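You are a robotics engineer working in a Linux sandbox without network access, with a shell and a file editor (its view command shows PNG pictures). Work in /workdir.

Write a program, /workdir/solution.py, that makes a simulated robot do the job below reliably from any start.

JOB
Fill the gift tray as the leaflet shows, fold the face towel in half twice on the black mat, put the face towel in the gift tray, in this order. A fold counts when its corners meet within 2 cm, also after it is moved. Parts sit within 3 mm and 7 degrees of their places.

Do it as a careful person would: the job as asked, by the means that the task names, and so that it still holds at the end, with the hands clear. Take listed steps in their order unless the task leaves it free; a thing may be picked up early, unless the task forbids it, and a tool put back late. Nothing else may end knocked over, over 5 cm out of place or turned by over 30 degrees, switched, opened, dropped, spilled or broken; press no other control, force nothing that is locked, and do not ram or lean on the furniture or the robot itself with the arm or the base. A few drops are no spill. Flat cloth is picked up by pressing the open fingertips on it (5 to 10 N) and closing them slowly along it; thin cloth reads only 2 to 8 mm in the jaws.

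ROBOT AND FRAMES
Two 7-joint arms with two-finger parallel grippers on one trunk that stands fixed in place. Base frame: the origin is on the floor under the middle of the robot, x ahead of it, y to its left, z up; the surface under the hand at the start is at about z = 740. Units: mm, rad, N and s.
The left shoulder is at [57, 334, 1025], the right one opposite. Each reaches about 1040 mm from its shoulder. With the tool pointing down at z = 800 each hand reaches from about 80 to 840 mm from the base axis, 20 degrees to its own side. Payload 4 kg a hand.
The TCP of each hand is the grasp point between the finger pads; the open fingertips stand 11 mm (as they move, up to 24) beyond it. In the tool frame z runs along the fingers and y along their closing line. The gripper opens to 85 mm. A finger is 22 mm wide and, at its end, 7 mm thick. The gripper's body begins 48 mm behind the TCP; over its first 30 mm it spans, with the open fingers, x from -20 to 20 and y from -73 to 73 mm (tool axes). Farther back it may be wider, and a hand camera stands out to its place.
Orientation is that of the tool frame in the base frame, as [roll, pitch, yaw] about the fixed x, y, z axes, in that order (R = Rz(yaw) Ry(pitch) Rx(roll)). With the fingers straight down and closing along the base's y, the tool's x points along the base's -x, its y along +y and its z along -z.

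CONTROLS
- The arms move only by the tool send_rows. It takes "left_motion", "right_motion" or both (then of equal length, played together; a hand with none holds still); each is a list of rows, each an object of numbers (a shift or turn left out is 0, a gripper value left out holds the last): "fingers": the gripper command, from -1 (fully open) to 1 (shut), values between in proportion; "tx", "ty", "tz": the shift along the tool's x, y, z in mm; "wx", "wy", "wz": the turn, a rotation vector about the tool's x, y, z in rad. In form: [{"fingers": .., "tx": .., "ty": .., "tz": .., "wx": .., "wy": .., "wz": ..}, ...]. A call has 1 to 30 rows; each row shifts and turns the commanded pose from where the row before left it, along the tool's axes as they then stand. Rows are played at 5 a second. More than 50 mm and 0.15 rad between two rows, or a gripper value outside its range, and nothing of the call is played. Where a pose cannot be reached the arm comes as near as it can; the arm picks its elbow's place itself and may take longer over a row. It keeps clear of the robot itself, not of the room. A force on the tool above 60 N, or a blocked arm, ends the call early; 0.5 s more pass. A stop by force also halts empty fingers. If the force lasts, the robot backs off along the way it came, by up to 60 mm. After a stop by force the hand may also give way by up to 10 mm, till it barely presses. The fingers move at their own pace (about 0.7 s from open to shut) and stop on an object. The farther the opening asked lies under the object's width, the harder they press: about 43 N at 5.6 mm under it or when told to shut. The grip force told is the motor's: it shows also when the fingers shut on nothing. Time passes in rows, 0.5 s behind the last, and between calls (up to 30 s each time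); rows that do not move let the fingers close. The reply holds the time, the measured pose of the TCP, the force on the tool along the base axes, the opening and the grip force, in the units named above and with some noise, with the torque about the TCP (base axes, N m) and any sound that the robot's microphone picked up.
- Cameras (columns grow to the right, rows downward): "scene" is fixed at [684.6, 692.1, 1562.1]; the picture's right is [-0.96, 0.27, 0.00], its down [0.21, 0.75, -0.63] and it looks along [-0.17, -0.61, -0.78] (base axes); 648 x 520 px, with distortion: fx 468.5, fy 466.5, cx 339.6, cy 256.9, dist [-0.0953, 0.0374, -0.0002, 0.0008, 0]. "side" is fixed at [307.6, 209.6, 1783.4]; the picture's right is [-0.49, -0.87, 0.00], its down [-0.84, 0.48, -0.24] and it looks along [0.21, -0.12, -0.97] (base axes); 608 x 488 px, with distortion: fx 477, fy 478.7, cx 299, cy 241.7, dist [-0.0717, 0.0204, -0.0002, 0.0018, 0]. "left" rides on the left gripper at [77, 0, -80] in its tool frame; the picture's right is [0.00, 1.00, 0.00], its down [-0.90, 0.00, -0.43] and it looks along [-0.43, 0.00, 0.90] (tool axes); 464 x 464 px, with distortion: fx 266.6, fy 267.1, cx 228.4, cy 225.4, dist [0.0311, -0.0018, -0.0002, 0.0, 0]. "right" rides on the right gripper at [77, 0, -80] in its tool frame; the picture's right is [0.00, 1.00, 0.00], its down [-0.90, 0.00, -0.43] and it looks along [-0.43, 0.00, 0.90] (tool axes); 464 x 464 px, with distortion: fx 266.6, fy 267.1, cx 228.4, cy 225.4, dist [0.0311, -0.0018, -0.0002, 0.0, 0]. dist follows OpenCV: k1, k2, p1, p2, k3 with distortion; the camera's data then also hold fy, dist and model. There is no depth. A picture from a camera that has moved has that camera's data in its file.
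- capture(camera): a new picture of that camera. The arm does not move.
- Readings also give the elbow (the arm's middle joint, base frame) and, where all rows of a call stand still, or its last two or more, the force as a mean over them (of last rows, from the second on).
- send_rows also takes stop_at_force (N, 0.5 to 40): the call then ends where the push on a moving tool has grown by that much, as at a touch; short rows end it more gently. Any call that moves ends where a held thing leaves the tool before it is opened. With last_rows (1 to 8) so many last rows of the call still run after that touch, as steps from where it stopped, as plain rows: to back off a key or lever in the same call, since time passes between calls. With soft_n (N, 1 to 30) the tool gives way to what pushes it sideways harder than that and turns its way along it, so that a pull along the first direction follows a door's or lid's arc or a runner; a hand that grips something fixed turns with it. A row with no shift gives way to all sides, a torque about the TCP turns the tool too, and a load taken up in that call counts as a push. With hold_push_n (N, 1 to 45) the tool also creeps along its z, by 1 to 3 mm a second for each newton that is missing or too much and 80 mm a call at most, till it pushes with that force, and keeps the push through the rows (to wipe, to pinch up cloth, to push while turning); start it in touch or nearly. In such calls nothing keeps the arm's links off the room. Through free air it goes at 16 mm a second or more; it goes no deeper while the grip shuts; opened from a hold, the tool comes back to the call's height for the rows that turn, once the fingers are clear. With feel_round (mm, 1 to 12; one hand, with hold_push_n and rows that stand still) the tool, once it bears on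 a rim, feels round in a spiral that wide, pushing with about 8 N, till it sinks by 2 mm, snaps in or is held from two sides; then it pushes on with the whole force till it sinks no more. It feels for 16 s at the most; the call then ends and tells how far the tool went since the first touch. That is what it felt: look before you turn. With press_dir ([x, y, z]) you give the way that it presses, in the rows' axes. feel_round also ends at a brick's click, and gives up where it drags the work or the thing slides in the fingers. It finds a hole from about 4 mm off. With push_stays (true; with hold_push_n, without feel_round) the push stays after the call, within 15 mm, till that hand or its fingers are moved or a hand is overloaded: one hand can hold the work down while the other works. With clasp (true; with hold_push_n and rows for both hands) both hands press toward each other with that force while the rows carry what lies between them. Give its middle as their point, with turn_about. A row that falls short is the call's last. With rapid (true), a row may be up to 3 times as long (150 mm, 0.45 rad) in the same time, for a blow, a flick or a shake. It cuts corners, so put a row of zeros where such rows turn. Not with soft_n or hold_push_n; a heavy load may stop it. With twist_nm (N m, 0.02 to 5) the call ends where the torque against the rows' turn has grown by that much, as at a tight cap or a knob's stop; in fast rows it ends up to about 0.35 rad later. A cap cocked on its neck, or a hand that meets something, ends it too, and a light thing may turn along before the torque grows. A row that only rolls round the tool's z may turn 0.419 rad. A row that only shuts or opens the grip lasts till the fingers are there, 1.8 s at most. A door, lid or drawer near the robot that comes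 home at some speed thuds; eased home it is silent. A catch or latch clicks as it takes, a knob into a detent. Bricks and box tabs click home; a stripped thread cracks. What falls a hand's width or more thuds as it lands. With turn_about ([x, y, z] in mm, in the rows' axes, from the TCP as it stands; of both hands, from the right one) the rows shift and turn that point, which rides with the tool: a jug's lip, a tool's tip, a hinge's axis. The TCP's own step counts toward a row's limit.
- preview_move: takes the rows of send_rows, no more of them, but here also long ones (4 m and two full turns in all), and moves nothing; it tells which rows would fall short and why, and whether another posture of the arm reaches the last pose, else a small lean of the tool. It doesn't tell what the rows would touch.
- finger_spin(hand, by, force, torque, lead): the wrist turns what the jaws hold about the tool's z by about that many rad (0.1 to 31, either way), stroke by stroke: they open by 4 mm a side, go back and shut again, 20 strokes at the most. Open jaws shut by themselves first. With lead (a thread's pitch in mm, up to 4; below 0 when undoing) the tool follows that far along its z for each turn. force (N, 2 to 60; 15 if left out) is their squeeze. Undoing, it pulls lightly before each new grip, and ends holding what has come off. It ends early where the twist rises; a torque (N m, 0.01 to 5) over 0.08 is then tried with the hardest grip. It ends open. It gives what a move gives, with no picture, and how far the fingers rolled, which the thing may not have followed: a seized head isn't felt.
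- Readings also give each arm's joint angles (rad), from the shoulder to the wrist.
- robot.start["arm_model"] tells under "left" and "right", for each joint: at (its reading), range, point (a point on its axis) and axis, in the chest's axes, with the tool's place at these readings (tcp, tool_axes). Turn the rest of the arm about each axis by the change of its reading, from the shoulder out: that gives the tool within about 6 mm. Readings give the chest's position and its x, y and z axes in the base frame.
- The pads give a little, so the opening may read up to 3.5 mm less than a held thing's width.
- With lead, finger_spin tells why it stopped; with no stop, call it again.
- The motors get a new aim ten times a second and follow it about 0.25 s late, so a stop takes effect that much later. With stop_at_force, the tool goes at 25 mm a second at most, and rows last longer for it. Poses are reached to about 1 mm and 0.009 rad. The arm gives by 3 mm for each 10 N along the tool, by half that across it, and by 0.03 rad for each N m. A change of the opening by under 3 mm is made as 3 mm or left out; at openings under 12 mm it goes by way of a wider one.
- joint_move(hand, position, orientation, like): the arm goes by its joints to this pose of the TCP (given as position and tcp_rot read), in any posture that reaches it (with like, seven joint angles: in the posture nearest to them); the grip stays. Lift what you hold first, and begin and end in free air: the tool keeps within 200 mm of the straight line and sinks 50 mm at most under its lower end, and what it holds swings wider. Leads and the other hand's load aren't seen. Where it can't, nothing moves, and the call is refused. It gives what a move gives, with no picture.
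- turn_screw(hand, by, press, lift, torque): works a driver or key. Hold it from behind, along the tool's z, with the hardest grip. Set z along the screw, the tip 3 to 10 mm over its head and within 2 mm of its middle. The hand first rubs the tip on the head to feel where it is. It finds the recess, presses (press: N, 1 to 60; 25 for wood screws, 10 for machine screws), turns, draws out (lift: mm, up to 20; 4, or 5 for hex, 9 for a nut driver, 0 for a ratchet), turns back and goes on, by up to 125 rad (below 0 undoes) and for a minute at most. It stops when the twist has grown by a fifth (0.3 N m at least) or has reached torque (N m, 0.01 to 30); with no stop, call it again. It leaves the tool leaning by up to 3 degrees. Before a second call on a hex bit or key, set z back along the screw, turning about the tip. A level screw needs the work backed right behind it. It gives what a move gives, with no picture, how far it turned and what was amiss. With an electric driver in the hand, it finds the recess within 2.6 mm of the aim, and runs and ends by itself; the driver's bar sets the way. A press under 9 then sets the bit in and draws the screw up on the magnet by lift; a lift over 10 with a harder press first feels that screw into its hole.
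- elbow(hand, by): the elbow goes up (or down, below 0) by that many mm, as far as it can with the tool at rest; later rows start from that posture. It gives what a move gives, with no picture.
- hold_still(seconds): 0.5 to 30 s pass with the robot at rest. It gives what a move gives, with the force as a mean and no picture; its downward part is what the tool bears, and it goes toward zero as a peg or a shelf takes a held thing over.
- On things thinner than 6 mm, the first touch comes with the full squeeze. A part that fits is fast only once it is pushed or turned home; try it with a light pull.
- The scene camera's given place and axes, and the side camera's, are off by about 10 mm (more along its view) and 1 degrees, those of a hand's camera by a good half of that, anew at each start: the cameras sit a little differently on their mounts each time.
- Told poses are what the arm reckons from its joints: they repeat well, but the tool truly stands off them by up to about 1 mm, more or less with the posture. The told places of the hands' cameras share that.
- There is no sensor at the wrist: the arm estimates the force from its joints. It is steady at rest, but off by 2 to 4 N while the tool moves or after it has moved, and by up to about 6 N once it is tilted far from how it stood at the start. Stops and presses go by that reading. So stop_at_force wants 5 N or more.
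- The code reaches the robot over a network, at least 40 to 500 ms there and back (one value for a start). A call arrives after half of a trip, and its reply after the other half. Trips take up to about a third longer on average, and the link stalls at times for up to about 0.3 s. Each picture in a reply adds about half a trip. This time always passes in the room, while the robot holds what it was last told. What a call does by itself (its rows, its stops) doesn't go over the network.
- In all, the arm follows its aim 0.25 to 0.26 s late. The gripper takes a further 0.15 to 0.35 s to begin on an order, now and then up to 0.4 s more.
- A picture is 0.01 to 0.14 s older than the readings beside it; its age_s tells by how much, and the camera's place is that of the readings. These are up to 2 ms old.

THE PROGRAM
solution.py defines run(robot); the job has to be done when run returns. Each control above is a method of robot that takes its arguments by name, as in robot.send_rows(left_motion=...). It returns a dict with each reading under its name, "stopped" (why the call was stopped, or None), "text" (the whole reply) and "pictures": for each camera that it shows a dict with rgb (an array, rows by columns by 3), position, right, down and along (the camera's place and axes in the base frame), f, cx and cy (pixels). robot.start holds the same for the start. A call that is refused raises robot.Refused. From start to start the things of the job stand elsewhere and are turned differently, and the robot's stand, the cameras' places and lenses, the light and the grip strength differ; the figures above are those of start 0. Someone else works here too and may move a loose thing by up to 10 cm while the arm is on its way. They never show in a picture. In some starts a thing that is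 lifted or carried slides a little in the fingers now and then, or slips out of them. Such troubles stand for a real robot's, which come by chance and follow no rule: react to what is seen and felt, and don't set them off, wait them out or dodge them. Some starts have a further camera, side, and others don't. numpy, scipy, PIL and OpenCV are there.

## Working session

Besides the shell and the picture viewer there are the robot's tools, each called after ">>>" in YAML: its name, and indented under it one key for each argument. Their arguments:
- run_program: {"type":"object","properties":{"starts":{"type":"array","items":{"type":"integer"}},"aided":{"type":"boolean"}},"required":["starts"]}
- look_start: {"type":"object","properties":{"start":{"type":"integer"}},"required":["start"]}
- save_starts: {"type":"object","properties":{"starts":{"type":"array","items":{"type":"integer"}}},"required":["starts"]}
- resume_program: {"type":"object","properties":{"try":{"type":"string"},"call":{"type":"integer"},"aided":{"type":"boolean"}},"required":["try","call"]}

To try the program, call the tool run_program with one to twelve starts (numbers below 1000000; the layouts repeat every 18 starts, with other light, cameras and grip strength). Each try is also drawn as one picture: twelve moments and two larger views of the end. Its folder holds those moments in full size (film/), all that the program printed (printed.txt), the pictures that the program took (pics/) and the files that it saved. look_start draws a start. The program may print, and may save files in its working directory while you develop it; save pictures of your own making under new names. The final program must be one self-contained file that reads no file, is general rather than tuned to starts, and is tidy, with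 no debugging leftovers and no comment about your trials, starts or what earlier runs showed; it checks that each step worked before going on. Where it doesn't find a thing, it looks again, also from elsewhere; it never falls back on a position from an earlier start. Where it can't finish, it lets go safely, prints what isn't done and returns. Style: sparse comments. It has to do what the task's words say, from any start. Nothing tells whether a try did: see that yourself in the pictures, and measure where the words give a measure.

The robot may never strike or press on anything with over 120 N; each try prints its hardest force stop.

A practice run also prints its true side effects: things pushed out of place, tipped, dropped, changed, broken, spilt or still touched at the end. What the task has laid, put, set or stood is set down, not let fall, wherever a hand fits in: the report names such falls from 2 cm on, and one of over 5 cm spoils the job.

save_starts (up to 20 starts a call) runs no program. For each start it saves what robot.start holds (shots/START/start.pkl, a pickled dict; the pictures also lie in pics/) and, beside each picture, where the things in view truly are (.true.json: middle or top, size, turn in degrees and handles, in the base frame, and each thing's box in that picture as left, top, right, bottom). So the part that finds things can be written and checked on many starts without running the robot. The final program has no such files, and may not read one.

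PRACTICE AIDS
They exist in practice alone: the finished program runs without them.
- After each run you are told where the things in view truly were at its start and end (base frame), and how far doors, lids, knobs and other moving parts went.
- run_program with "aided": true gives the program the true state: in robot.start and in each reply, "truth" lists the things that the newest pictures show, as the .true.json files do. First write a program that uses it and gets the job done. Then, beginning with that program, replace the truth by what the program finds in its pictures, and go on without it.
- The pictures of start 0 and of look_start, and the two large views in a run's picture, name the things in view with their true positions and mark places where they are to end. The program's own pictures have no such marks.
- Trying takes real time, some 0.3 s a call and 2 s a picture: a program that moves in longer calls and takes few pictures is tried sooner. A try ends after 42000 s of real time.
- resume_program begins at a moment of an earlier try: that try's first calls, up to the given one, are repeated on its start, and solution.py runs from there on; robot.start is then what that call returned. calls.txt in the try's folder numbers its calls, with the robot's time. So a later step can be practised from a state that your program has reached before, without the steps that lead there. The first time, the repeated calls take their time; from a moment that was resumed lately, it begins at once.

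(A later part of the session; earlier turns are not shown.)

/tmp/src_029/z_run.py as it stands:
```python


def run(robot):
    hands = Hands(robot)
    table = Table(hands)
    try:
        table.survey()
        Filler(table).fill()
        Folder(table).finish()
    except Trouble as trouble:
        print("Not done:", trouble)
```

```bash
cd /workdir && cat src/h_towel.py src/z_run.py
```

```text
# ---------------------------------------------------------------- holding cloth

PINCH_Z = 768.5     # of the TCP, with the fingertips on one layer
HANG_Z = 1190.0
DEPTH = 14.0        # of a pinch from the edge that the jaws close across
INSET = 20.0        # of a pinch from the corner
STACK_OPENING = 73.0    # of jaws that gather all four layers


@dataclass(frozen=True)
class Pinch:
    place: np.ndarray
    ridge: np.ndarray       # the jaws close across this direction
    opening: float = 36.0
    layers: int = 1
    tilt: tuple = (0.0, 0.0)
    push: float = 7.0


def corner_pinches(corner):
    """The ways to take a corner: across either of its edges, or across its tip if that is folded."""
    if corner.angle < 1.15:
        return [Pinch(corner.place + 30 * corner.inward, corner.inward, 44.0)]
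    ridges = {sense: heading(angle_of(corner.inward) + sense * min(corner.angle, 2.0) / 2) for sense in (1, -1)}
    return [Pinch(corner.place + INSET * ridge - sense * DEPTH * across(ridge), ridge)
            for sense, ridge in ridges.items()]


class Cloth:
    """Looking at the towel, and taking, moving and letting go of it."""

    def __init__(self, table):
        self.table, self.hands = table, table.hands
        self.trail = {}     # for each hand that holds cloth, the angle from its yaw to where the cloth runs
        self.released = None

    def outline(self, side, z=CLOTH_Z):
        hidden = [part.hull(q) for part, q in self.table.places.items()]
        hidden += [to_base(self.hands.pose(other), gripper_points(10)[:-24]) for other in self.trail if other != side]
        return Outline(self.hands.look(side).without(hidden), self.hands.pose(side)[:2], z)

    def look_past(self, side):
        """A view without the cloth that this hand holds."""
        view = self.hands.look(side)
        towel = cv2.erode((towel_image(view) > 0.3).astype(np.uint8), np.ones((5, 5)))
        view.clear[cv2.dilate(towel, np.ones((13, 13))) > 0] = 0
        return view

    def overview(self, xy, height=1140.0, z=CLOTH_Z, side="left"):
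        """The outline from a hand that goes over xy."""
        goal = self.table.outlook(side, xy, height)
        if not self.trail:
            self.table.make_room(side, goal, xy - (0, 100 * SIGN[side]))
        self.hands.travel({side: goal}, OVER_Z, {side: OPEN}, 80)
        outline = self.outline(side, z)
        log("overview", outline.area, outline.box().round().astype(int).tolist(), outline.corners()[:5], towel_truth())  #D
        return outline

    def find(self, xy):
        """The whole outline of the towel, which was last near xy."""
        mat = self.table.mat[:2]
        for place in (xy, mat - (0, 250), mat + (0, 250), mat + (130, 0), mat - (130, 0)):
            try:
                outline = self.overview(place - (35, 0), side=self.nearer_hand(place))
                if outline.seen.all():
                    return outline
                return self.overview(outline.centre - (35, 0), 1180, side=self.nearer_hand(outline.centre))
            except Unseen:
                continue
        raise Unseen("it is not to be seen")

    def peep(self, side, point, way):
        """A view of a point from low down, looking that way."""
        yaw = nearest_yaw(side, point, easy_yaw(side, point, angle_of(way)))
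        poses = [leaned(side, hand_at(point + flat(-(15 + 0.8 * rise) * heading(yaw), 49 + rise), yaw, lean))
                 for lean in (0.2, 0, -0.2) for rise in (0, 15, 30, 60)]
        q = max(poses, key=lambda q: min(self.table.gap(to_base(q, gripper_points(OPEN))).min(), 8))
        return self.table.look_from({side: q})[side]

    def corner_gap(self, side, stack, layers, from_the_sides=False):
        """How far apart the corners of a stack are. The lowest may only show from the sides."""
        table, floor = self.table, self.table.floor_at(stack.place + 30 * stack.ways.sum(0))
        yaw = nearest_yaw(side, stack.place, easy_yaw(side, stack.place, angle_of(stack.ways[1])))
        view, = table.views_round(side, stack.place + 6 * stack.ways[0] + 138 * heading(yaw), [yaw], 875)
        corners = [stack.corners(view, floor + 4.5 * layers)]
        if from_the_sides:
            views = [self.peep(side, flat(stack.place + 25 * other, floor + 10), way)
                     for way, other in permutations(stack.ways[::-1])]
            corners.append(stack.tips(views, floor + 4))
        log("STACK", layers, _json.dumps([stack.place.tolist(), stack.ways.tolist(), float(floor), len(corners)]), "est", diameter_of(np.vstack(corners)))  #D
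        return diameter_of(np.vstack(corners))

    def nearer_hand(self, xy):
        return "left" if xy[1] > self.table.mat[1] - 90 else "right"

    def pinch_poses(self, side, pinch):
        """(cost, pose) for each way to make a pinch; the camera is best over the ridge."""
        for yaw in wrist_yaws(side, pinch.place, angle_of(pinch.ridge), PI):
            q = leaned(side, pose(pinch.place, PINCH_Z + self.table.floor_at(pinch.place) - MAT_Z, yaw, pinch.tilt))
            q[:2] -= 22 * q[4:]
            gap = self.table.gap(to_base(q, gripper_points(pinch.opening))).min()
            uneven = abs((q[4:] - pinch.tilt) @ across(pinch.ridge))
            lean = norm(q[4:] - pinch.tilt)
            yield max(8 - gap, 0) + 3 * (heading(yaw) @ pinch.ridge > 0) + 30 * uneven + 40 * lean ** 2, q

    def pinch_pose(self, side, pinch):
        return cheapest(self.pinch_poses(side, pinch))

    def pinch(self, side, pinch, q=None):
        hands, q = self.hands, self.pinch_pose(side, pinch)[1] if q is None else q
        hands.travel({side: raised(q, 16 + 8 * pinch.layers)}, 880, {side: pinch.opening})
        self.trail[side] = wrap(angle_of(pinch.ridge) - q[3])
        if not hands.move({side: raised(q, -14)}, step=4, stop_at_force=5):
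            raise Trouble("the fingers found no towel")
        touch = hands.pose(side)  #D
        insist(self.gather, side, pinch)
        log("   pinch", side, touch[:3], touch[4:], hands.pose(side)[2], "w", hands.width(side), hands.read(side, "grip_force"), "gap", self.table.gap(to_base(q, gripper_points(pinch.opening))).min())  #D
        if hands.width(side) < 1.5:
            raise Trouble("the fingers did not get hold of the towel")

    def gather(self, side, pinch):
        """Close the fingers slowly while they press on the cloth."""
        opening = self.hands.width(side)
        widths = np.linspace(opening, 0, max(round(opening / 3.6), 1) + 1)[1:]
        if pinch.layers > 2:
            widths = np.r_[[opening] * 7, widths, [0] * 3]
        self.hands.play({side: [self.hands.pose(side)] * len(widths)}, {side: widths}, hold_push_n=pinch.push)

    def corner_pinch(self, side, corner, along):
        """(cost, pinch) for a corner; `along` is the edge to be held, or None."""
        options = []
        for pinch in corner_pinches(corner):
            off = 0 if along is None else np.arccos(np.clip(pinch.ridge @ along, -1, 1))
            if along is not None and off < 0.25 and corner.angle > 1.15:
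                pinch = replace(pinch, ridge=along)
            liked = pinch.ridge @ (0, -SIGN[side])
            options.append((self.pinch_pose(side, pinch)[0] + 40 * off - liked, pinch))
        return cheapest(options)

    def take_corner(self, side, corner, along=None):
        """Look at a corner from close by, and pinch it."""
        q = self.pinch_pose(side, self.corner_pinch(side, corner, along)[1])[1]
        self.hands.travel({side: at_height(q, 880)}, 880, {side: OPEN})
        close = self.outline(side).corner_near(corner.place, 35)
        log("corner", side, corner, close, corner_truth(close or corner))  #D
        if close is None:
            raise Trouble("the towel's corner is not where it was")
        self.pinch(side, self.corner_pinch(side, close, along)[1])
        self.trail[side] = wrap(angle_of(close.inward if along is None else along) - self.hands.pose(side)[3])

    def holding(self, side, xy, z, inward):
        """The pose that holds the cloth at xy with the cloth leaving the fingers in that direction."""
        now, yaw = self.hands.pose(side)[3], angle_of(np.asarray(inward, float)) - self.trail[side]
        yaw = now + wrap(yaw - now) if len(self.trail) > 1 else easy_yaw(side, xy, yaw)
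        q = pose(xy, z, nearest_yaw(side, xy, yaw))
        while q[2] < OVER_Z and self.table.gap(to_base(leaned(side, q), gripper_points(45))).min() < 5:
            q = raised(q, 5)
        return q

    def both(self, centre, span, z):
        """Poses for both hands side by side, with the cloth running from one to the other."""
        return {side: self.holding(side, np.add(centre, (0, SIGN[side] * span / 2)), z, (0, -SIGN[side]))
                for side in SIDES}

    def span(self):
        return norm(self.hands.pose("left")[:3] - self.hands.pose("right")[:3])

    def move(self, goals, step=30.0, **options):
        touched = self.hands.move(goals, step=step, **options)
        if any(self.hands.width(side) < 1.5 for side in self.trail):
            raise Slip("it slipped out of the fingers")
        return touched

    def sweep(self, stops, step=25.0):
        self.move({side: [stop[side] for stop in stops] for side in stops[0]}, step)

    def release(self, *sides, towards=(0.0, 0.0)):
        """Open the fingers. With `towards` the hands move that way, so that no finger pushes the cloth back."""
        hands, towards = self.hands, np.asarray(towards)
        for side in sides:
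            self.trail.pop(side, None)
        self.released = hands.pose(*sides)[:2] if len(sides) == 1 else None
        shares = np.arange(1, 10) / 9
        hands.play({side: [shifted(hands.pose(side), 24 * share * towards) for share in shares] for side in sides},
                   {side: hands.width(side) + 40 * shares for side in sides})
        hands.move({side: shifted(raised(hands.pose(side), 36), 20 * towards) for side in sides}, step=10)
        hands.move({side: raised(hands.pose(side), 80) for side in sides})

    def release_stack(self, side, inward):
        """Let go of several layers: the inner finger pins them down while the outer one moves away."""
        hands = self.hands
        hands.play({side: [hands.pose(side)] * 7}, hold_push_n=7)
        log("   pressed", hands.pose(side), hands.width(side), hands.read(side, "ft_force"))  #D
        del self.trail[side]
        q, widths = hands.pose(side), np.linspace(hands.width(side), STACK_OPENING, 15)
        sense = np.sign(turn_of(q)[:2, 1] @ inward)
        tips = to_base(q, np.stack([0 * widths, sense * widths / 2, -tip_length(widths)], -1))
        hands.play({side: [q + np.r_[tips[0] - tip, 0, 0, 0] for tip in tips[1:]]}, {side: widths[1:]}, hold_push_n=6)
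        hands.move({side: raised(hands.pose(side), 32)}, step=8)
        hands.move({side: raised(hands.pose(side), 80)})

    def let_go(self):
        """Lay down on the mat what the hands still hold, and lift them."""
        hands, centre = self.hands, self.table.mat[:2] + (0, 90)
        for side in [side for side in self.trail if hands.width(side) < 1.5]:
            self.release(side)
        height = max((hands.pose(side)[2] for side in self.trail), default=0)
        if height > 880:
            stops = [(centre + (90, 0), height), (centre - (140, 0), PINCH_Z + 28)]
            if len(self.trail) > 1:
                self.sweep([self.both(xy, self.span(), z) for xy, z in stops])
            else:
                side, = self.trail
                self.table.make_room(side, centre)
                self.sweep([{side: self.holding(side, xy, z, (1, 0))} for xy, z in stops])
        if self.trail:
            self.release(*self.trail)

    def withdraw(self):
        with suppress(Trouble):
            insist(self.let_go)
        self.hands.let_go()
        self.trail.clear()


# ---------------------------------------------------------------- spreading the towel out

class Spreader:
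    def __init__(self, cloth):
        self.cloth, self.table, self.hands = cloth, cloth.table, cloth.hands
        self.tried = []

    def tries_at(self, xy):
        return sum(norm(xy - place) < 20 for place in self.tried[-3:])

    def right_edge(self):
        """The least y at which the towel and the hands keep clear of the tray."""
        table = self.table
        tray = to_base(table.tray, flat(rectangle(TRAY_SIZE, inset=0)[0]))[:, 1].max()
        parts = max([part.hull(table.pocket(part))[:, 1].max() for part in table.filled], default=-np.inf)
        return max(table.mat[1] - TOWEL_LONG / 2, tray + 24, parts + 44)

    def middle(self):
        return np.array([self.table.mat[0], self.right_edge() + TOWEL_LONG / 2])

    def is_spread(self, outline):
        corners = [outline.corner_near(xy, 22) for xy in outline.box()]
        if any(corner is None for corner in corners):
            return False
        places = np.array([corner.place for corner in corners])
        misses = norm(places - np.roll(places, -1, 0)) - [TOWEL_SHORT, TOWEL_LONG] * 2
        log("   flat?", corners, misses, outline.area / (TOWEL_LONG * TOWEL_SHORT), places.mean(0) - self.middle())  #D
        return (np.abs(misses).max() < 14 and max(corner.flaw for corner in corners) < 9
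                and outline.area > 0.96 * TOWEL_LONG * TOWEL_SHORT and abs(outline.axes()[0][0, 1]) < 0.2
                and norm(places.mean(0) - self.middle()) < 55)

    def spread(self):
        """Bring the towel to lie flat on the mat, a long side towards the robot, and return its outline."""
        for attempt in range(12):
            outline = self.cloth.find(self.middle())
            if self.is_spread(outline):
                return outline
            if box_gap(self.table.mat, MAT_SIZE, outline.centre) > 30 or outline.centre[1] < self.right_edge():
                self.fetch(outline)
            elif corners := self.long_side(outline, 8 + 2 * attempt) or self.long_side(self.lay_diagonal(outline), 14):
                self.tried += [corner.place for corner in corners.values()]
                self.lay_flat(corners)
            self.cloth.let_go()
        raise Trouble("it does not come to lie flat")

    def fetch(self, outline):
        """Take the towel anywhere and lift it over the mat."""
        cloth = self.cloth
        places = [xy for xy in Grid(outline.centre - 120, outline.centre + 120, 30).xy.reshape(-1, 2)
                  if cv2.pointPolygonTest(outline.points.astype(np.float32), xy.tolist(), True) > 20]
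        pinches = [Pinch(xy, ridge, 56.0, 8)
                   for xy in places + [outline.centre] for ridge in heading(np.arange(4) * PI / 4)]
        side, pinch = min(product(SIDES, pinches),
                          key=lambda option: cloth.pinch_pose(*option)[0] + 10 * self.tries_at(option[1].place))
        self.tried.append(pinch.place)
        self.table.make_room(side, pinch.place, self.middle())
        cloth.pinch(side, pinch)
        cloth.move({side: at_height(self.hands.pose(side), 1130)}, slack=80)

    def loose_corner(self, outline):
        """The corner that is likeliest to be one of the towel's own, and has not just been tried."""
        def cost(corner):
            hung = 0 if self.cloth.released is None else norm(corner.place - self.cloth.released)
            return (corner.flaw - norm(corner.place - outline.centre) / 12 - hung / 25 + 6 * self.tries_at(corner.place)
                    + self.cloth.corner_pinch("left", corner, None)[0] / 2)

        corner = min(outline.corners(), key=cost, default=None)
        if corner is None:
            raise Trouble("it shows no corner")
        self.tried.append(corner.place)
        return corner

    def trail_out(self):
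        """Hang the towel from the left hand and draw it along the table.

        Returns the corner at its tail or None, and whether it is long enough to be held by the opposite one.
        """
        cloth, table, way = self.cloth, self.table, unit((-0.35, 1))
        start = np.array([table.mat[0] + 25, max(self.right_edge() + 10, table.mat[1] - 60)])
        table.make_room("left", start)
        cloth.move({"left": [raised(self.hands.pose("left"), 60), cloth.holding("left", start, HANG_Z, -way)]})
        cloth.move({"left": cloth.holding("left", start + 400 * way, 965, -way)}, 22)
        self.hands.travel({"right": table.outlook("right", start + 70 * way, 960)}, 960, {"right": OPEN}, 80)
        try:
            outline = cloth.outline("right")
        except Unseen:
            return None, False
        tip = outline.points[np.argmin(outline.points @ way)]
        log("tail", tip, (tip - start) @ way, outline.corner_near(tip, 25), towel_truth())  #D
        return outline.corner_near(tip, 25), (tip - start) @ way < 128

    def lay_diagonal(self, outline):
        """Get hold of two opposite corners and lay the towel down between them; the right hand keeps its hold."""
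        cloth, table, hands = self.cloth, self.table, self.hands
        corner = self.loose_corner(outline)
        for _ in range(5):
            table.make_room("left", corner.place)
            cloth.take_corner("left", corner)
            corner, opposite = self.trail_out()
            if corner and opposite:
                break
            if corner:
                cloth.move({"left": at_height(hands.pose("left") - [0, 40, 0, 0, 0, 0], PINCH_Z + 45)}, 22)
            cloth.let_go()
            corner = corner or self.loose_corner(cloth.find(self.middle()))
        else:
            raise Trouble("its corners do not come apart")
        cloth.take_corner("right", corner)
        span = np.hypot(TOWEL_LONG, TOWEL_SHORT) - 2 * np.hypot(INSET, DEPTH)
        y = min(self.right_edge() + 34 + span, table.mat[1] + 305) - span / 2
        front, middle, back = (np.array([table.mat[0] + x, y]) for x in (-175, -35, 115))
        cloth.move({"right": raised(hands.pose("right"), 40)})
        cloth.sweep([cloth.both(middle, span - 70, 1010)])
        cloth.move(cloth.both(middle, span, 1010), 4, stop_at_force=6)
        span = cloth.span()
        log("diagonal", span, *[hands.read(side, "ft_force") for side in SIDES], towel_truth(hands))  #D
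        cloth.sweep([cloth.both(front, span, 1000), cloth.both(back, span, PINCH_Z + 8)])
        cloth.release("left")
        return cloth.overview(back + (-140, 60), 1060)

    def long_side(self, outline, worst_flaw):
        """For each hand a corner of a long side that nothing covers, or None."""
        corners = [corner for corner in outline.corners() if corner.flaw < worst_flaw]
        for side, trail in self.cloth.trail.items():
            q = self.hands.pose(side)
            corners.append(Corner(q[:2] - INSET * heading(q[3] + trail), heading(q[3] + trail), 0.0, held_by=side))
        options = []
        for left, right in permutations(corners, 2):
            way = left.place - right.place
            off = abs(norm(way) - TOWEL_LONG + 20 * bool(right.held_by))
            again = self.tries_at(left.place) and self.tries_at(right.place) and not right.held_by
            if way[1] > 150 and off < (45 if right.held_by else 28) and not again:
                share = outline.edge_share(left.place, right.place)
                log("   side", left, right, off, share)  #D
                if share > 0.7:
                    options.append(((left.flaw + right.flaw) / 60 + off / 150 - share, {"left": left, "right": right}))
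        return cheapest(options)[1]

    def lay_flat(self, corners):
        """Take a long side by its corners and draw the towel out on the mat towards the robot."""
        cloth, hands, middle = self.cloth, self.hands, self.middle()
        if "right" in cloth.trail and not corners["right"].held_by:
            cloth.release("right")
        for side in SIDES:
            if side not in cloth.trail:
                cloth.take_corner(side, corners[side], unit(corners[OTHER[side]].place - corners[side].place))
        cloth.move({side: raised(hands.pose(side), 50) for side in SIDES})
        cloth.sweep([cloth.both(middle + (100, 0), 280, 1050)])
        cloth.move(cloth.both(middle + (100, 0), TOWEL_LONG - 2 * INSET + 2, 1050), 4, stop_at_force=6)
        span = cloth.span()
        log("edge", span, *[hands.read(side, "ft_force") for side in SIDES], towel_truth(hands))  #D
        cloth.sweep([cloth.both(middle + (x, 0), span, z) for x, z in ((165, 1010), (-85, 800), (-115, PINCH_Z + 5))])
        cloth.release(*SIDES)


def run(robot):
    table = Table(Hands(robot))
    filler, folder = Filler(table), Folder(table)
    steps = [("find the mat and the gift tray", table.survey),
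             ("fill the gift tray", filler.fill),
             ("fold the face towel twice and put it in the gift tray", folder.finish),
             ("see that the gifts still sit in their pockets", filler.fill)]
    for done, (_, step) in enumerate(steps):
        try:
            step()
        except SETBACKS as trouble:
            table.hands.let_go()
            print(f"Stopped: {trouble}. Not done: {'; '.join(name for name, _ in steps[done:])}.")
            return
    print("Done.")
```

```bash
cd /workdir && cat src/i_fold.py; grep -n "tray \[" runs/043_start147/log.txt | cut -c1-110; ls runs/043_start147
```

```text
# ---------------------------------------------------------------- folding the towel

HELD_WIDTH = {"left": 130.0, "right": 125.5}    # folded once, as each hand sees it while it holds the edge
LEAD = 11.0         # of the upper layer in the first fold: half of what the inner layers gain in the second
UNROLL = 41.0       # how far beyond the fingers a held edge comes to lie
PINCH_LINE = 52.0   # of the second fold's pinch, from the open side
STACK_LINE = 38.0   # of the pinch that carries the folded towel, from the open side
# After each fold, the lengths and widths that the towel has if its corners meet.
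FOLDED_SIZE = {1: ((345, 374), (117, 130)), 2: ((158, 192), (118, 137))}
CORNER_GAP = 19.0   # at most, between corners that meet
FULL_GRIP = 10.5    # the least opening of jaws that have all four layers


def arc(start, end, height):
    return [raised(start + (end - start) * (1 - np.cos(angle)) / 2, height * np.sin(angle))
            for angle in np.linspace(0.5, PI, 8)]


class Folder:
    def __init__(self, table):
        self.table, self.hands, self.cloth = table, table.hands, Cloth(table)
        self.spreader = Spreader(self.cloth)
        self.folds, self.place, self.regripped = 0, None, False
        self.margin = 3.0   # kept at first for what the pictures do not show

    def finish(self):
        self.table.refresh()
        self.table.cloth = np.zeros((0, 2))
        for _ in range(70):
            try:
                if self.advance():
                    return
            except SETBACKS as trouble:
                print("face towel:", trouble)
                self.cloth.withdraw()
        raise Trouble("the face towel does not come to lie folded in the tray")

    def advance(self):
        """Take the towel one step on. True once it lies folded in the tray."""
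        if self.folds == 0:
            return self.first_fold(self.spreader.spread())
        if self.folds == 1:
            strip = self.inspect("left")
            ends = [strip.stack((0, sense), (1, 0)) for sense in (1, -1)]
            self.expect(all(self.cloth.corner_gap("left", end, 2) < CORNER_GAP for end in ends))
            return self.second_fold(*ends)
        self.table.find_tray_again()
        packet, bay = self.inspect("right"), self.bay()
        if box_gap(self.table.tray, TRAY_SIZE, packet.centre) > 0:
            stack = packet.stack((0, 1), (1, 0))
            self.expect(self.cloth.corner_gap("right", stack, 4) < CORNER_GAP)
            return self.put_in_tray(stack)
        log("   out of bay", box_gap(self.bay(), BAY_SIZE, packet.points).max(), to_local(self.bay(), flat(packet.box(), 750))[:, :2].round().tolist())  #D
        self.expect(box_gap(bay, BAY_SIZE, packet.points).max() < 12, "it hangs over the tray's rim")
        gap = self.cloth.corner_gap("right", packet.stack(heading(bay[3]), heading(bay[3] - PI / 2)), 4, True)
        margin, self.margin = self.margin, 0.75 * self.margin
        self.expect(gap < CORNER_GAP - margin)
        return True

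    def expect(self, condition, complaint="its corners do not meet"):
        """The folding starts anew unless the condition holds."""
        if not condition:
            self.folds = 0
            raise Trouble(complaint)

    def bay(self):
        return np.r_[to_base(self.table.tray, (BAY_X, 0, -BAY_DEPTH)), self.table.tray[3:]]

    def inspect(self, side):
        """The towel's outline, if it is as it should be after the folds made so far."""
        folds, self.folds = self.folds, 0
        for _ in range(2):
            outline = self.cloth.overview(self.place + (40, 0), 1010, 742 + 8 * folds, side)
            near, self.place = norm(outline.centre - self.place) < 40, outline.centre
            if near and outline.seen.all():
                break
        ways, size = outline.axes()
        short, long = ways[np.argsort(size)]
        length = outline.width(outline.centre, long)
        widths = [outline.width(outline.centre + end * (length / 2 - 35) * long, short) for end in (-1, 1)]
        log(("", "STRIP", "PACKET")[folds], size, length, np.array(widths), outline.area / np.prod(size), layers(folds, outline))  #D
        (shortest, longest), (narrowest, widest) = FOLDED_SIZE[folds]
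        self.expect(shortest < length < longest and all(narrowest < width < widest for width in widths)
                    and outline.area > 0.87 * np.prod(size))
        self.folds = folds
        return outline

    def creep(self, sides, back, miss_of):
        """Bring the held edge on until it is where it belongs, or comes no nearer."""
        misses = np.nan_to_num([miss_of(side) for side in sides])
        for _ in range(3):
            log("   creep", misses, *[self.hands.pose(side)[:2] for side in sides], towel_truth())  #D
            if misses.max() < 3.5:
                return
            here = {side: self.hands.pose(side) for side in sides}
            there = {side: shifted(here[side], -miss * back) for side, miss in zip(sides, np.clip(misses, 0, 30))}
            self.cloth.sweep([{side: raised((here[side] + there[side]) / 2, 16) for side in sides}, there], 8)
            seen = np.array([miss_of(side) for side in sides])
            misses = np.where(np.isnan(seen), misses / 2, seen * (seen < 0.7 * misses))

    def first_fold(self, outline):
        """Bring the far corners onto the near ones."""
        cloth, hands = self.cloth, self.hands
        (back, left), _ = outline.axes()
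        note_order()  #D
        corners = [outline.corner_near(xy, 22) for xy in outline.box()]
        skew = np.dot((-0.5, 0.5, 0.5, -0.5), [corner.place for corner in corners])     # of the far side from the near
        for side, corner in zip(SIDES, (corners[2], corners[1])):
            cloth.take_corner(side, corner, -SIGN[side] * left)
        left = unit(hands.pose("left")[:2] - hands.pose("right")[:2])
        back = -across(left)
        taut = {side: shifted(at_height(hands.pose(side), PINCH_Z + 13), 10 * back) for side in SIDES}
        cloth.move(taut, 8)
        way = (UNROLL + 42 - TOWEL_SHORT) * back - (LEAD + skew @ left / 2) * left
        log("   skew", skew @ left)  #D
        cloth.move({side: arc(q, shifted(q, way), 78) for side, q in taut.items()}, 15)

        def miss(side):
            line = hands.pose(side)[:2] - 18 * SIGN[side] * left
            return 2 * (cloth.outline(side, self.table.floor_at(line) + 4).width(line, back) - HELD_WIDTH[side])

        self.creep(SIDES, back, miss)
        self.folds, self.place = 1, (hands.pose("left")[:2] + hands.pose("right")[:2]) / 2 + 25 * back
        log("folding", hands.pose("left")[:3], hands.pose("right")[:3])  #D
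        cloth.release(*SIDES)

    def second_fold(self, right_end, left_end):
        """Bring the left end onto the right one."""
        cloth, hands = self.cloth, self.hands
        lower, upper, (left, back) = right_end.place, left_end.place, right_end.ways
        cloth.pinch("left", Pinch(upper + PINCH_LINE * back - 16 * left, -back, 44.0, 2, -0.1 * left))
        log("   ends", lower, upper, towel_truth())  #D

        # Drawing it a little to the left leaves room for a hand between it and the gifts.
        room = min(part.gap(q, flat(lower + 40 * back + 14 * left, q[2] + 20)) for part, q in self.table.places.items())
        pull = np.clip(80 - room, 4, 30) * left
        start, lower = shifted(raised(hands.pose("left"), 8), pull), lower + 14 * left + pull

        def path():
            return arc(start, pose(lower + PINCH_LINE * back + (UNROLL + 12) * left, PINCH_Z + 26, start[3]), 108)

        def miss(side):
            return cloth.outline(side, 749).reach(hands.pose(side)[:2] - 20 * heading(start[3]), -left) - UNROLL - 4

        self.folds = 0
        cloth.move({"left": [start] + path()[:5]}, 18)
        guess = lower  #D
        lower = cloth.outline("left").square_corner(lower, (-left, -back))
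        log("   lower corner", guess, lower, towel_truth())  #D
        cloth.move({"left": path()[5:]}, 15)
        self.creep(["left"], left, miss)
        log("folding", hands.pose("left")[:3])  #D
        self.folds, self.place = 2, hands.pose("left")[:2] + 50 * left + 12 * back
        cloth.release("left", towards=-left)

    def over_bay(self, turn, ahead=0.0, height=0.0, tilt=0.0):
        """The right hand's pose over where the towel's corners are to lie, turned by `turn` from the tray."""
        bay = self.bay()
        way = bay[3] - 0.084
        place = to_base(bay, (STACK_OPENING / 2 - 75, 60 - STACK_LINE, height + 32))
        return pose(place[:2] + ahead * heading(way), place[2], easy_yaw("right", bay, way + turn), tilt * heading(way))

    def put_in_tray(self, stack):
        """Take the towel by its four corners and lay it in the bay, the closed end towards the gifts."""
        cloth, hands, table = self.cloth, self.hands, self.table
        left, back = stack.ways
        place = stack.place + STACK_LINE * back + (STACK_OPENING / 2 - 8) * left
        pinch = Pinch(place, -back, STACK_OPENING, layers=4, tilt=0.23 * left, push=10)

        def awkward(q):
            laid = self.over_bay(q[3] - angle_of(left))
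            roll = abs(laid[3] - azimuth("right", laid) + np.mean(WRIST_TURN))
            return 100 * max(roll - 2.3, 0) + max(8 - table.border_gap(to_base(laid, gripper_points(60))).min(), 0)

        q = cheapest((cost + awkward(q), q) for cost, q in cloth.pinch_poses("right", pinch))[1]
        self.folds, turn = 0, q[3] - angle_of(left)
        cloth.pinch("right", pinch, q)
        log("   pinched", towel_truth(hands) and layers())  #D
        start = hands.pose("right")
        cloth.move({"right": raised(start, 30)}, 8)
        log("   lifted", hands.width("right"))  #D
        self.regripped = hands.width("right") < FULL_GRIP and not self.regripped
        if self.regripped:
            cloth.move({"right": raised(start, 4)}, 8)
            cloth.release_stack("right", left)
            self.folds = 2
            return
        cloth.move({"right": [shifted(raised(start, 136 * np.sin(angle)), 95 * (1 - np.cos(angle)) * left)
                              for angle in (0.4, 0.8, 1.2)] + [shifted(raised(start, 260), 110 * left)]}, 20)
        for stop in ((110, 260, 0.2), (30, 300), (-50, 300)):
            cloth.move({"right": self.over_bay(turn, *stop)}, 25, slack=80)
            if table.follow_tray([cloth.look_past("right")], least_share=0.48):
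                break
        else:
            raise Trouble("the tray is not where it was")
        log("   hanging", hands.width("right"), layers())  #D
        way = ((110, 260, 0.2), (134, 158, 0.2), (95, 124, 0.2), (52, 82, 0.2), (14, 40, 0.05), (0, 18, 0.05))
        cloth.move({"right": [self.over_bay(turn, *stop) for stop in way]}, 14)
        cloth.move({"right": self.over_bay(turn, 0, -12, 0.05)}, 4, stop_at_force=5)
        log("   laid", hands.pose("right") - self.over_bay(turn), hands.width("right"), towel_truth(hands) and layers())  #D
        cloth.release_stack("right", heading(self.bay()[3]))
        self.folds, self.place = 2, self.bay()[:2]
7:  36.6 tray [521.66 -99.99 771.5    4.65   0.     0.01] 0.8 err [-0.3  0.  -0.5] 0.2
21:  83.8 tray [ 521.98 -100.18  771.5     4.65    0.      0.01] 0.89 err [-0.  -0.2 -0.5] 0.3
23:  93.2 tray [ 521.93 -100.45  771.5     4.65    0.      0.01] 0.88 err [-0.1 -0.4 -0.5] 0.3
25:  95.4 tray [ 521.58 -100.16  771.5     4.65    0.      0.01] 0.76 err [-0.4 -0.2 -0.5] 0.2
38: 146.4 tray [ 521.8  -100.53  771.5     4.65    0.      0.01] 0.79 err [-0.2 -0.5 -0.5] 0.3
40: 157.4 tray [ 521.91 -100.54  771.5     4.65    0.      0.01] 0.85 err [-0.1 -0.5 -0.5] 0.3
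42: 159.5 tray [ 521.95 -100.46  771.51    4.64    0.      0.01] 0.77 err [-0.  -0.5 -0.5] 0.1
54: 205.3 tray [ 521.89 -101.05  771.51    4.65    0.      0.01] 0.88 err [-0.1 -1.1 -0.5] 0.3
56: 214.5 tray [ 521.83 -100.76  771.51    4.65    0.      0.01] 0.84 err [-0.2 -0.8 -0.5] 0.3
58: 216.5 tray [ 521.52 -100.31  771.51    4.65    0.      0.01] 0.74 err [-0.5 -0.3 -0.5] 0.2
69: 269.2 tray [ 521.7  -100.99  771.51    4.65    0.      0.01] 0.78 err [-0.3 -1.  -0.5] 0.2
71: 280.3 tray [ 522.03 -101.26  771.51    4.65    0.      0.01] 0.71 err [ 0.  -1.3 -0.5] 0.2
73: 282.4 tray [ 522.05 -100.32  771.51    4.65    0.      0.01] 0.69 err [ 0.  -0.3 -0.5] 0.2
83: 331.2 tray [ 521.73 -101.33  771.51    4.65    0.      0.01] 0.8 err [-0.3 -1.3 -0.5] 0.2
85: 341.6 tray [ 522.22 -101.35  771.51    4.65    0.      0.01] 0.83 err [ 0.2 -1.3 -0.5] -0.4
87: 343.9 tray [ 522.5  -100.38  771.51    4.65    0.      0.01] 0.84 err [ 0.5 -0.4 -0.5] -0.6
88: 353.3 tray [ 521.65 -100.7   771.51    4.65    0.      0.01] 0.84 err [-0.4 -0.7 -0.5] -0.6
94: 362.8 tray [ 522.66 -100.35  771.51    4.65    0.      0.01] 0.81 err [ 0.7 -0.4 -0.5] -0.5
207: 753.4 tray [556.11 -88.61 771.5    4.44  -0.     0.01] 0.69 err [ 1.1  0.4 -0.5] -0.7
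215: 792.2 tray [556.32 -88.58 771.5    4.44  -0.     0.01] 0.78 err [ 1.3  0.4 -0.5] -0.7
219: 814.6 tray [556.67 -86.47 771.5    4.44  -0.     0.01] 0.89 err [ 0.7  0.5 -0.5] -0.4
224: 834.9 tray [556.43 -86.45 771.5    4.44  -0.     0.01] 0.86 err [ 0.4  0.6 -0.5] -0.4
225: 844.4 tray [555.67 -87.21 771.5    4.44  -0.     0.01] 0.85 err [-0.3 -0.2 -0.5] -0.4
calls.txt
film
film.png
log.txt
moves.txt
pics
printed.txt
shots.jsonl
solution.py
```

```bash
cd /workdir && sed -n 94,140p runs/043_start147/log.txt | cut -c1-230 | grep -v "^left_\(ft\|torque\|grip\)\|^right_\(ft\|torque\|grip\)\|^chest"; grep -n "calibrated" runs/043_start147/log.txt | cut -c1-200; awk '$2>385 && $2<470' runs/043_start147/moves.txt | cut -c1-260
```

```text
 362.8 tray [ 522.66 -100.35  771.51    4.65    0.      0.01] 0.81 err [ 0.7 -0.4 -0.5] -0.5
 365.9 overview 27952.64 [[509, 92], [704, 181], [628, 348], [433, 259]] [<441,263 @-26 f3.0>, <630,342 @-119 f4.7>, <566,120 @81 f10.4>, <652,259 @157 f11.8>, <492,163 @68 f209.0>] TRUE [[480,208,745],[559,125,747],[629,344,746],
 369.7 corner left <441,263 @-26 f3.0> <438,263 @-21 f4.4> nearest A off [-42.  55.] z 745.0
 377.1    pinch left [457.5 246.9 776.3] [ 0. -0.] 775.0 w 6.8 27.7 gap 88.79
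 391.4 tail [537.75 221.24] 126.26 <537,216 @100 f3.6> TRUE [[461,433,745],[536,219,748],[419,364,751],[385,464,923]] open 0.27 top 957.0 sides [227,186,202,196]
 395.8 corner right <537,216 @100 f3.6> <535,216 @98 f3.0> nearest B off [-1. -3.] z 748.0
 408.6    pinch right [533.8 239.4 767.5] [0.04 0.06] 767.9 w 4.6 27.8 gap 126.03
 416.1 diagonal 378.5 [-2.3 -5.2  0.2] [ 0.3  5.  -2.4] TRUE [[536,208,855],[484,47,1004],[470,307,798],[461,446,968]] open 0.29 top 1004.0 sides [225,332,220,274]
 421.2 PRINT face towel: the right hand fell short of its aim
 430.2 JOINT MOVE t: 438.8
left_position: [641.6, 434.2, 915.5]
left_tcp_rot: [-3.142, -0.002, -2.529]
left_joint angles: [-0.188, 0.773, -0.017, 1.126, 0.01, 1.244, 2.7]
left_elbow: [347.9, 390.0, 1325.8]
right_position: [429.9, -279.5, 1060.2]
right_tcp_rot: [3.138, 0.002, 3.136]
right_joint angles: [-0.042, 0.166, -0.204, 1.634, 0.031, 1.342, 2.971]
right_elbow: [128.0, -337.9, 1440.0]
 441.2 overview 51567.36 [[626, 138], [835, 275], [668, 531], [458, 395]] [<476,366 @4 f1.3>, <615,150 @68 f3.1>, <718,198 @150 f3.8>, <575,468 @-85 f43.0>, <607,476 @-64 f418.2>] TRUE [[590,271,745],[614,153,753],[474,367,743],[5
 443.0 overview 50958.08 [[624, 139], [832, 272], [667, 530], [459, 397]] [<477,368 @2 f1.4>, <615,150 @68 f2.5>, <715,197 @151 f3.7>, <571,469 @-78 f24.6>, <590,226 @-25 f38.6>] TRUE [[590,271,745],[614,153,753],[474,367,743],[59
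 449.1 corner left <615,150 @68 f2.5> <612,152 @67 f0.5> nearest B off [-2. -1.] z 753.0
 467.1    pinch left [625.4 172.7 769. ] [ 0.01 -0.  ] 769.8 w 4.6 25.7 gap 41.59
 480.5 tail [544.77 182.01] 86.91 <545,179 @107 f1.0> TRUE [[393,448,743],[423,476,964],[422,308,747],[545,181,746]] open 0.42 top 964.0 sides [225,274,177,307]
 484.7 corner right <545,179 @107 f1.0> <543,179 @106 f1.3> nearest D off [-2. -2.] z 746.0
 492.7    pinch right [541.1 203.  767.3] [-0.01  0.  ] 767.8 w 4.2 29.9 gap 101.96
 499.4 diagonal 381.3 [ 0.7 -0.9 -1.9] [-0.6  2.1 -2.6] TRUE [[477,314,811],[496,439,1008],[486,171,812],[478,40,989]] open 0.34 top 1008.0 sides [234,332,220,327]
 504.6 PRINT face towel: the right hand fell short of its aim
 519.0 JOINT MOVE t: 527.7
left_position: [640.4, 434.7, 915.4]
left_tcp_rot: [3.14, -0.005, -2.361]
left_joint angles: [-0.178, 0.773, 0.007, 1.126, -0.007, 1.248, 2.546]
left_elbow: [347.9, 387.1, 1326.1]
right_position: [430.3, -279.9, 1060.3]
1:  25.8 calibrated [525.76 130.02 742.     0.     0.     0.  ] [ 521.54 -100.3   771.5     4.65    0.      0.01] 0.96 0.81 [-3.72 -3.81  7.22  0.    0.    0.01] [-5.24 -4.81 -8.82 -0.   -0.01 -0.01]
219 388.5 left [419.4  470.3  967.4    0.95  -0.     0.  ] miss [ 0.78  0.72  2.4  -0.   -0.    0.  ] w 4.6 39.9 F [-1.1, -1.1, 1.4] j [-0.29, 0.267, 0.108, 1.815, -0.031, 1.063, 2.602] elbow [166.0, 367.1, 1430.1] {} 
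220 391.4 right [527.4 158.4 959.9  -0.    0.   -0. ] miss [-0.24  0.3  -0.1  -0.    0.   -0.  ] w 85.1 0.1 F [-1.0, -0.8, -2.8] j [0.749, 1.059, -0.323, 0.419, 0.288, 1.682, 2.262] elbow [332.0, -85.0, 1233.0] {} 
222 395.8 right [535.   239.8  881.    -2.16   0.07   0.1 ] miss [-0.85  0.21  1.    0.   -0.    0.01] w 85.1 0.0 F [-1.8, -0.3, -1.2] j [0.859, 1.183, -0.077, 0.379, 0.066, 1.457, 0.098] elbow [319.0, -38.9, 1185.0] {} 
224 397.6 right [533.4  238.6  792.    -2.17   0.04   0.05] miss [-0.05 -0.38 -0.5   0.   -0.   -0.  ] w 36.5 0.1 F [-1.1, 0.6, -1.7] j [0.864, 1.309, -0.068, 0.37, 0.066, 1.395, 0.079] elbow [328.1, -25.0, 1134.0] {} 
225 400.1 right [533.8  239.4  767.5   -2.17   0.04   0.06] miss [ 0.35  0.42 13.    0.   -0.    0.  ] w 36.5 0.1 F [-1.2, -0.7, 0.6] j [0.862, 1.333, -0.068, 0.394, 0.066, 1.346, 0.079] elbow [330.0, -23.0, 1124.0] {'stop_at_force': 5} stopped in row 9 (right
226 408.6 right [533.7  242.6  767.9   -2.18   0.05   0.06] miss [-0.1   3.2   0.4  -0.    0.01  0.  ] w 4.6 27.8 F [-2.8, 1.1, 6.8] j [0.866, 1.333, -0.066, 0.393, 0.065, 1.339, 0.072] elbow [329.0, -21.9, 1124.1] {'hold_push_n': 7.0} 
227 409.8 right [534.5  240.1  800.7   -2.18   0.05   0.06] miss [ 0.8  -2.5  -7.2   0.   -0.01 -0.01] w 4.6 27.3 F [0.8, -0.1, -3.1] j [0.862, 1.297, -0.068, 0.37, 0.065, 1.398, 0.077] elbow [327.0, -26.2, 1138.9] {} 
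228 413.0 left [ 490.1   400.2  1010.3     0.61   -0.      0.  ] miss [-0.66  0.18  0.3  -0.   -0.    0.  ] w 4.6 39.9 F [0.0, -0.3, -0.1] j [-0.171, 0.337, -0.009, 1.566, 0.003, 1.241, 2.688] elbow [196.1, 359.0, 1422.0] {} 
228 413.0 right [ 489.9    88.3  1009.6    -2.31    0.01   -0.  ] miss [-0.86 -0.43 -0.4  -0.    0.01 -0.  ] w 4.6 26.8 F [-0.1, 1.1, -1.4] j [0.745, 0.749, -0.068, 0.871, 0.054, 1.522, 0.03] elbow [274.0, -140.1, 1333.1] {} 
229 416.1 left [ 491.4   433.   1009.8     0.61   -0.     -0.  ] miss [ 0.64 -2.02 -0.2  -0.   -0.   -0.  ] w 4.6 40.3 F [-2.3, -5.2, 0.2] j [-0.237, 0.354, 0.002, 1.539, -0.003, 1.25, 2.77] elbow [201.1, 370.0, 1418.8] {'stop_at_force': 6} stopped in row 10 (
229 416.1 right [ 490.5    54.5  1010.4    -2.31    0.      0.01] miss [-0.26  0.77  0.4   0.    0.    0.01] w 4.6 27.0 F [0.3, 5.0, -2.4] j [0.689, 0.677, -0.079, 1.002, 0.045, 1.459, 0.077] elbow [267.1, -167.1, 1353.0] {'stop_at_force': 6} stopped in row 10
230 421.2 left [641.5  432.7  861.6    0.61  -0.    -0.  ] miss [ 0.74 -0.92  0.1  -0.   -0.   -0.  ] w 4.6 39.6 F [-1.5, -3.4, 1.2] j [-0.182, 0.827, -0.007, 1.203, 0.003, 1.115, 2.705] elbow [364.1, 391.0, 1310.0] {} 
230 421.2 right [643.    59.1  795.1   -2.32   0.01   0.01] miss [ 2.24  3.98 18.6  -0.    0.01  0.01] w 4.6 26.9 F [-3.2, 2.8, 19.2] j [0.569, 1.196, -0.072, 0.62, 0.07, 1.311, 0.215] elbow [393.0, -124.2, 1179.1] {} 
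231 425.8 left [641.2  434.1  862.1    0.61  -0.    -0.  ] miss [-0.3  1.4  0.5 -0.  -0.   0. ] w 45.2 0.1 F [-1.7, -0.7, 2.0] j [-0.183, 0.826, -0.007, 1.204, 0.005, 1.115, 2.705] elbow [363.1, 392.2, 1309.9] {} 
231 425.8 right [642.7   60.2  795.1   -2.32   0.02   0.01] miss [-0.3  1.1  0.  -0.   0.   0. ] w 44.5 0.0 F [-0.9, 1.5, -0.8] j [0.571, 1.194, -0.072, 0.621, 0.07, 1.309, 0.213] elbow [391.8, -123.9, 1180.0] {} 
232 427.4 left [641.   434.1  898.1    0.61  -0.    -0.  ] miss [-0.2  0.   0.  -0.   0.   0. ] w 45.2 0.1 F [-0.7, -0.1, 1.1] j [-0.187, 0.787, -0.014, 1.155, 0.009, 1.201, 2.702] elbow [352.1, 390.8, 1322.1] {} 
232 427.4 right [641.4   55.4  812.2   -2.31  -0.     0.  ] miss [ -1.3   -4.8  -18.9    0.    -0.02  -0.  ] w 44.5 0.2 F [-0.2, 1.4, -1.8] j [0.564, 1.182, -0.075, 0.593, 0.066, 1.365, 0.223] elbow [392.0, -127.1, 1184.9] {} 
233 428.4 left [641.6  434.4  915.8    0.61  -0.    -0.  ] miss [ 0.6  0.3  0.8 -0.   0.   0. ] w 45.2 0.1 F [-0.2, 1.0, 3.1] j [-0.188, 0.773, -0.017, 1.126, 0.01, 1.244, 2.702] elbow [347.1, 390.1, 1326.0] {} 
234 430.2 right [641.3   56.2  915.7   -2.31   0.     0.01] miss [ 0.   1.1  0.7 -0.  -0.  -0. ] w 44.5 0.1 F [-0.7, 1.0, -1.3] j [0.571, 1.141, -0.073, 0.353, 0.063, 1.641, 0.232] elbow [385.0, -128.0, 1200.0] {} 
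235 441.2 left [ 490.7  256.4 1139.4    0.     0.     0. ] miss [-0.06 -0.63 -0.6   0.    0.    0.  ] w 85.1 0.2 F [-0.9, -0.3, 1.3] j [0.023, 0.307, -0.215, 1.199, 0.066, 1.641, 2.915] elbow [186.1, 333.0, 1426.2] {} 
237 443.0 left [ 592.2  331.8 1179.     0.1   -0.    -0. ] miss [ 0.19 -0.07 -1.   -0.   -0.   -0.  ] w 85.1 0.1 F [-1.3, -0.1, 1.5] j [-0.056, 0.618, -0.157, 0.565, 0.096, 1.963, 3.004] elbow [302.1, 348.8, 1368.0] {} 
239 449.1 left [626.8  171.6  879.6    3.58  -0.     0.  ] miss [-0.08  0.51 -0.4   0.   -0.    0.  ] w 85.1 0.0 F [-0.2, 1.4, 1.9] j [0.545, 0.843, 0.562, 1.206, -0.435, 1.211, -0.424] elbow [334.0, 172.0, 1302.0] {} 
241 450.9 left [626.2  172.5  793.     3.53   0.    -0.  ] miss [ 1.13 -0.2   0.5   0.    0.   -0.  ] w 36.1 0.0 F [-1.4, -2.4, 1.6] j [0.518, 0.937, 0.494, 1.304, -0.469, 1.009, -0.332] elbow [359.0, 165.8, 1270.9] {} 
242 453.5 left [625.4  172.7  769.     3.53   0.01  -0.  ] miss [ 0.33 -0.   14.5   0.    0.01 -0.  ] w 36.1 0.8 F [1.2, -1.5, 4.3] j [0.513, 0.97, 0.476, 1.319, -0.482, 0.96, -0.323] elbow [367.1, 163.9, 1260.1] {'stop_at_force': 5} stopped in row 9 (left han
243 467.1 left [625.9  173.9  769.8    3.52   0.    -0.  ] miss [ 0.5   1.2   0.8  -0.01 -0.    0.  ] w 4.6 25.7 F [-1.8, 1.2, 7.3] j [0.51, 0.97, 0.475, 1.314, -0.476, 0.963, -0.319] elbow [368.1, 165.1, 1260.1] {'hold_push_n': 7.0} 
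```

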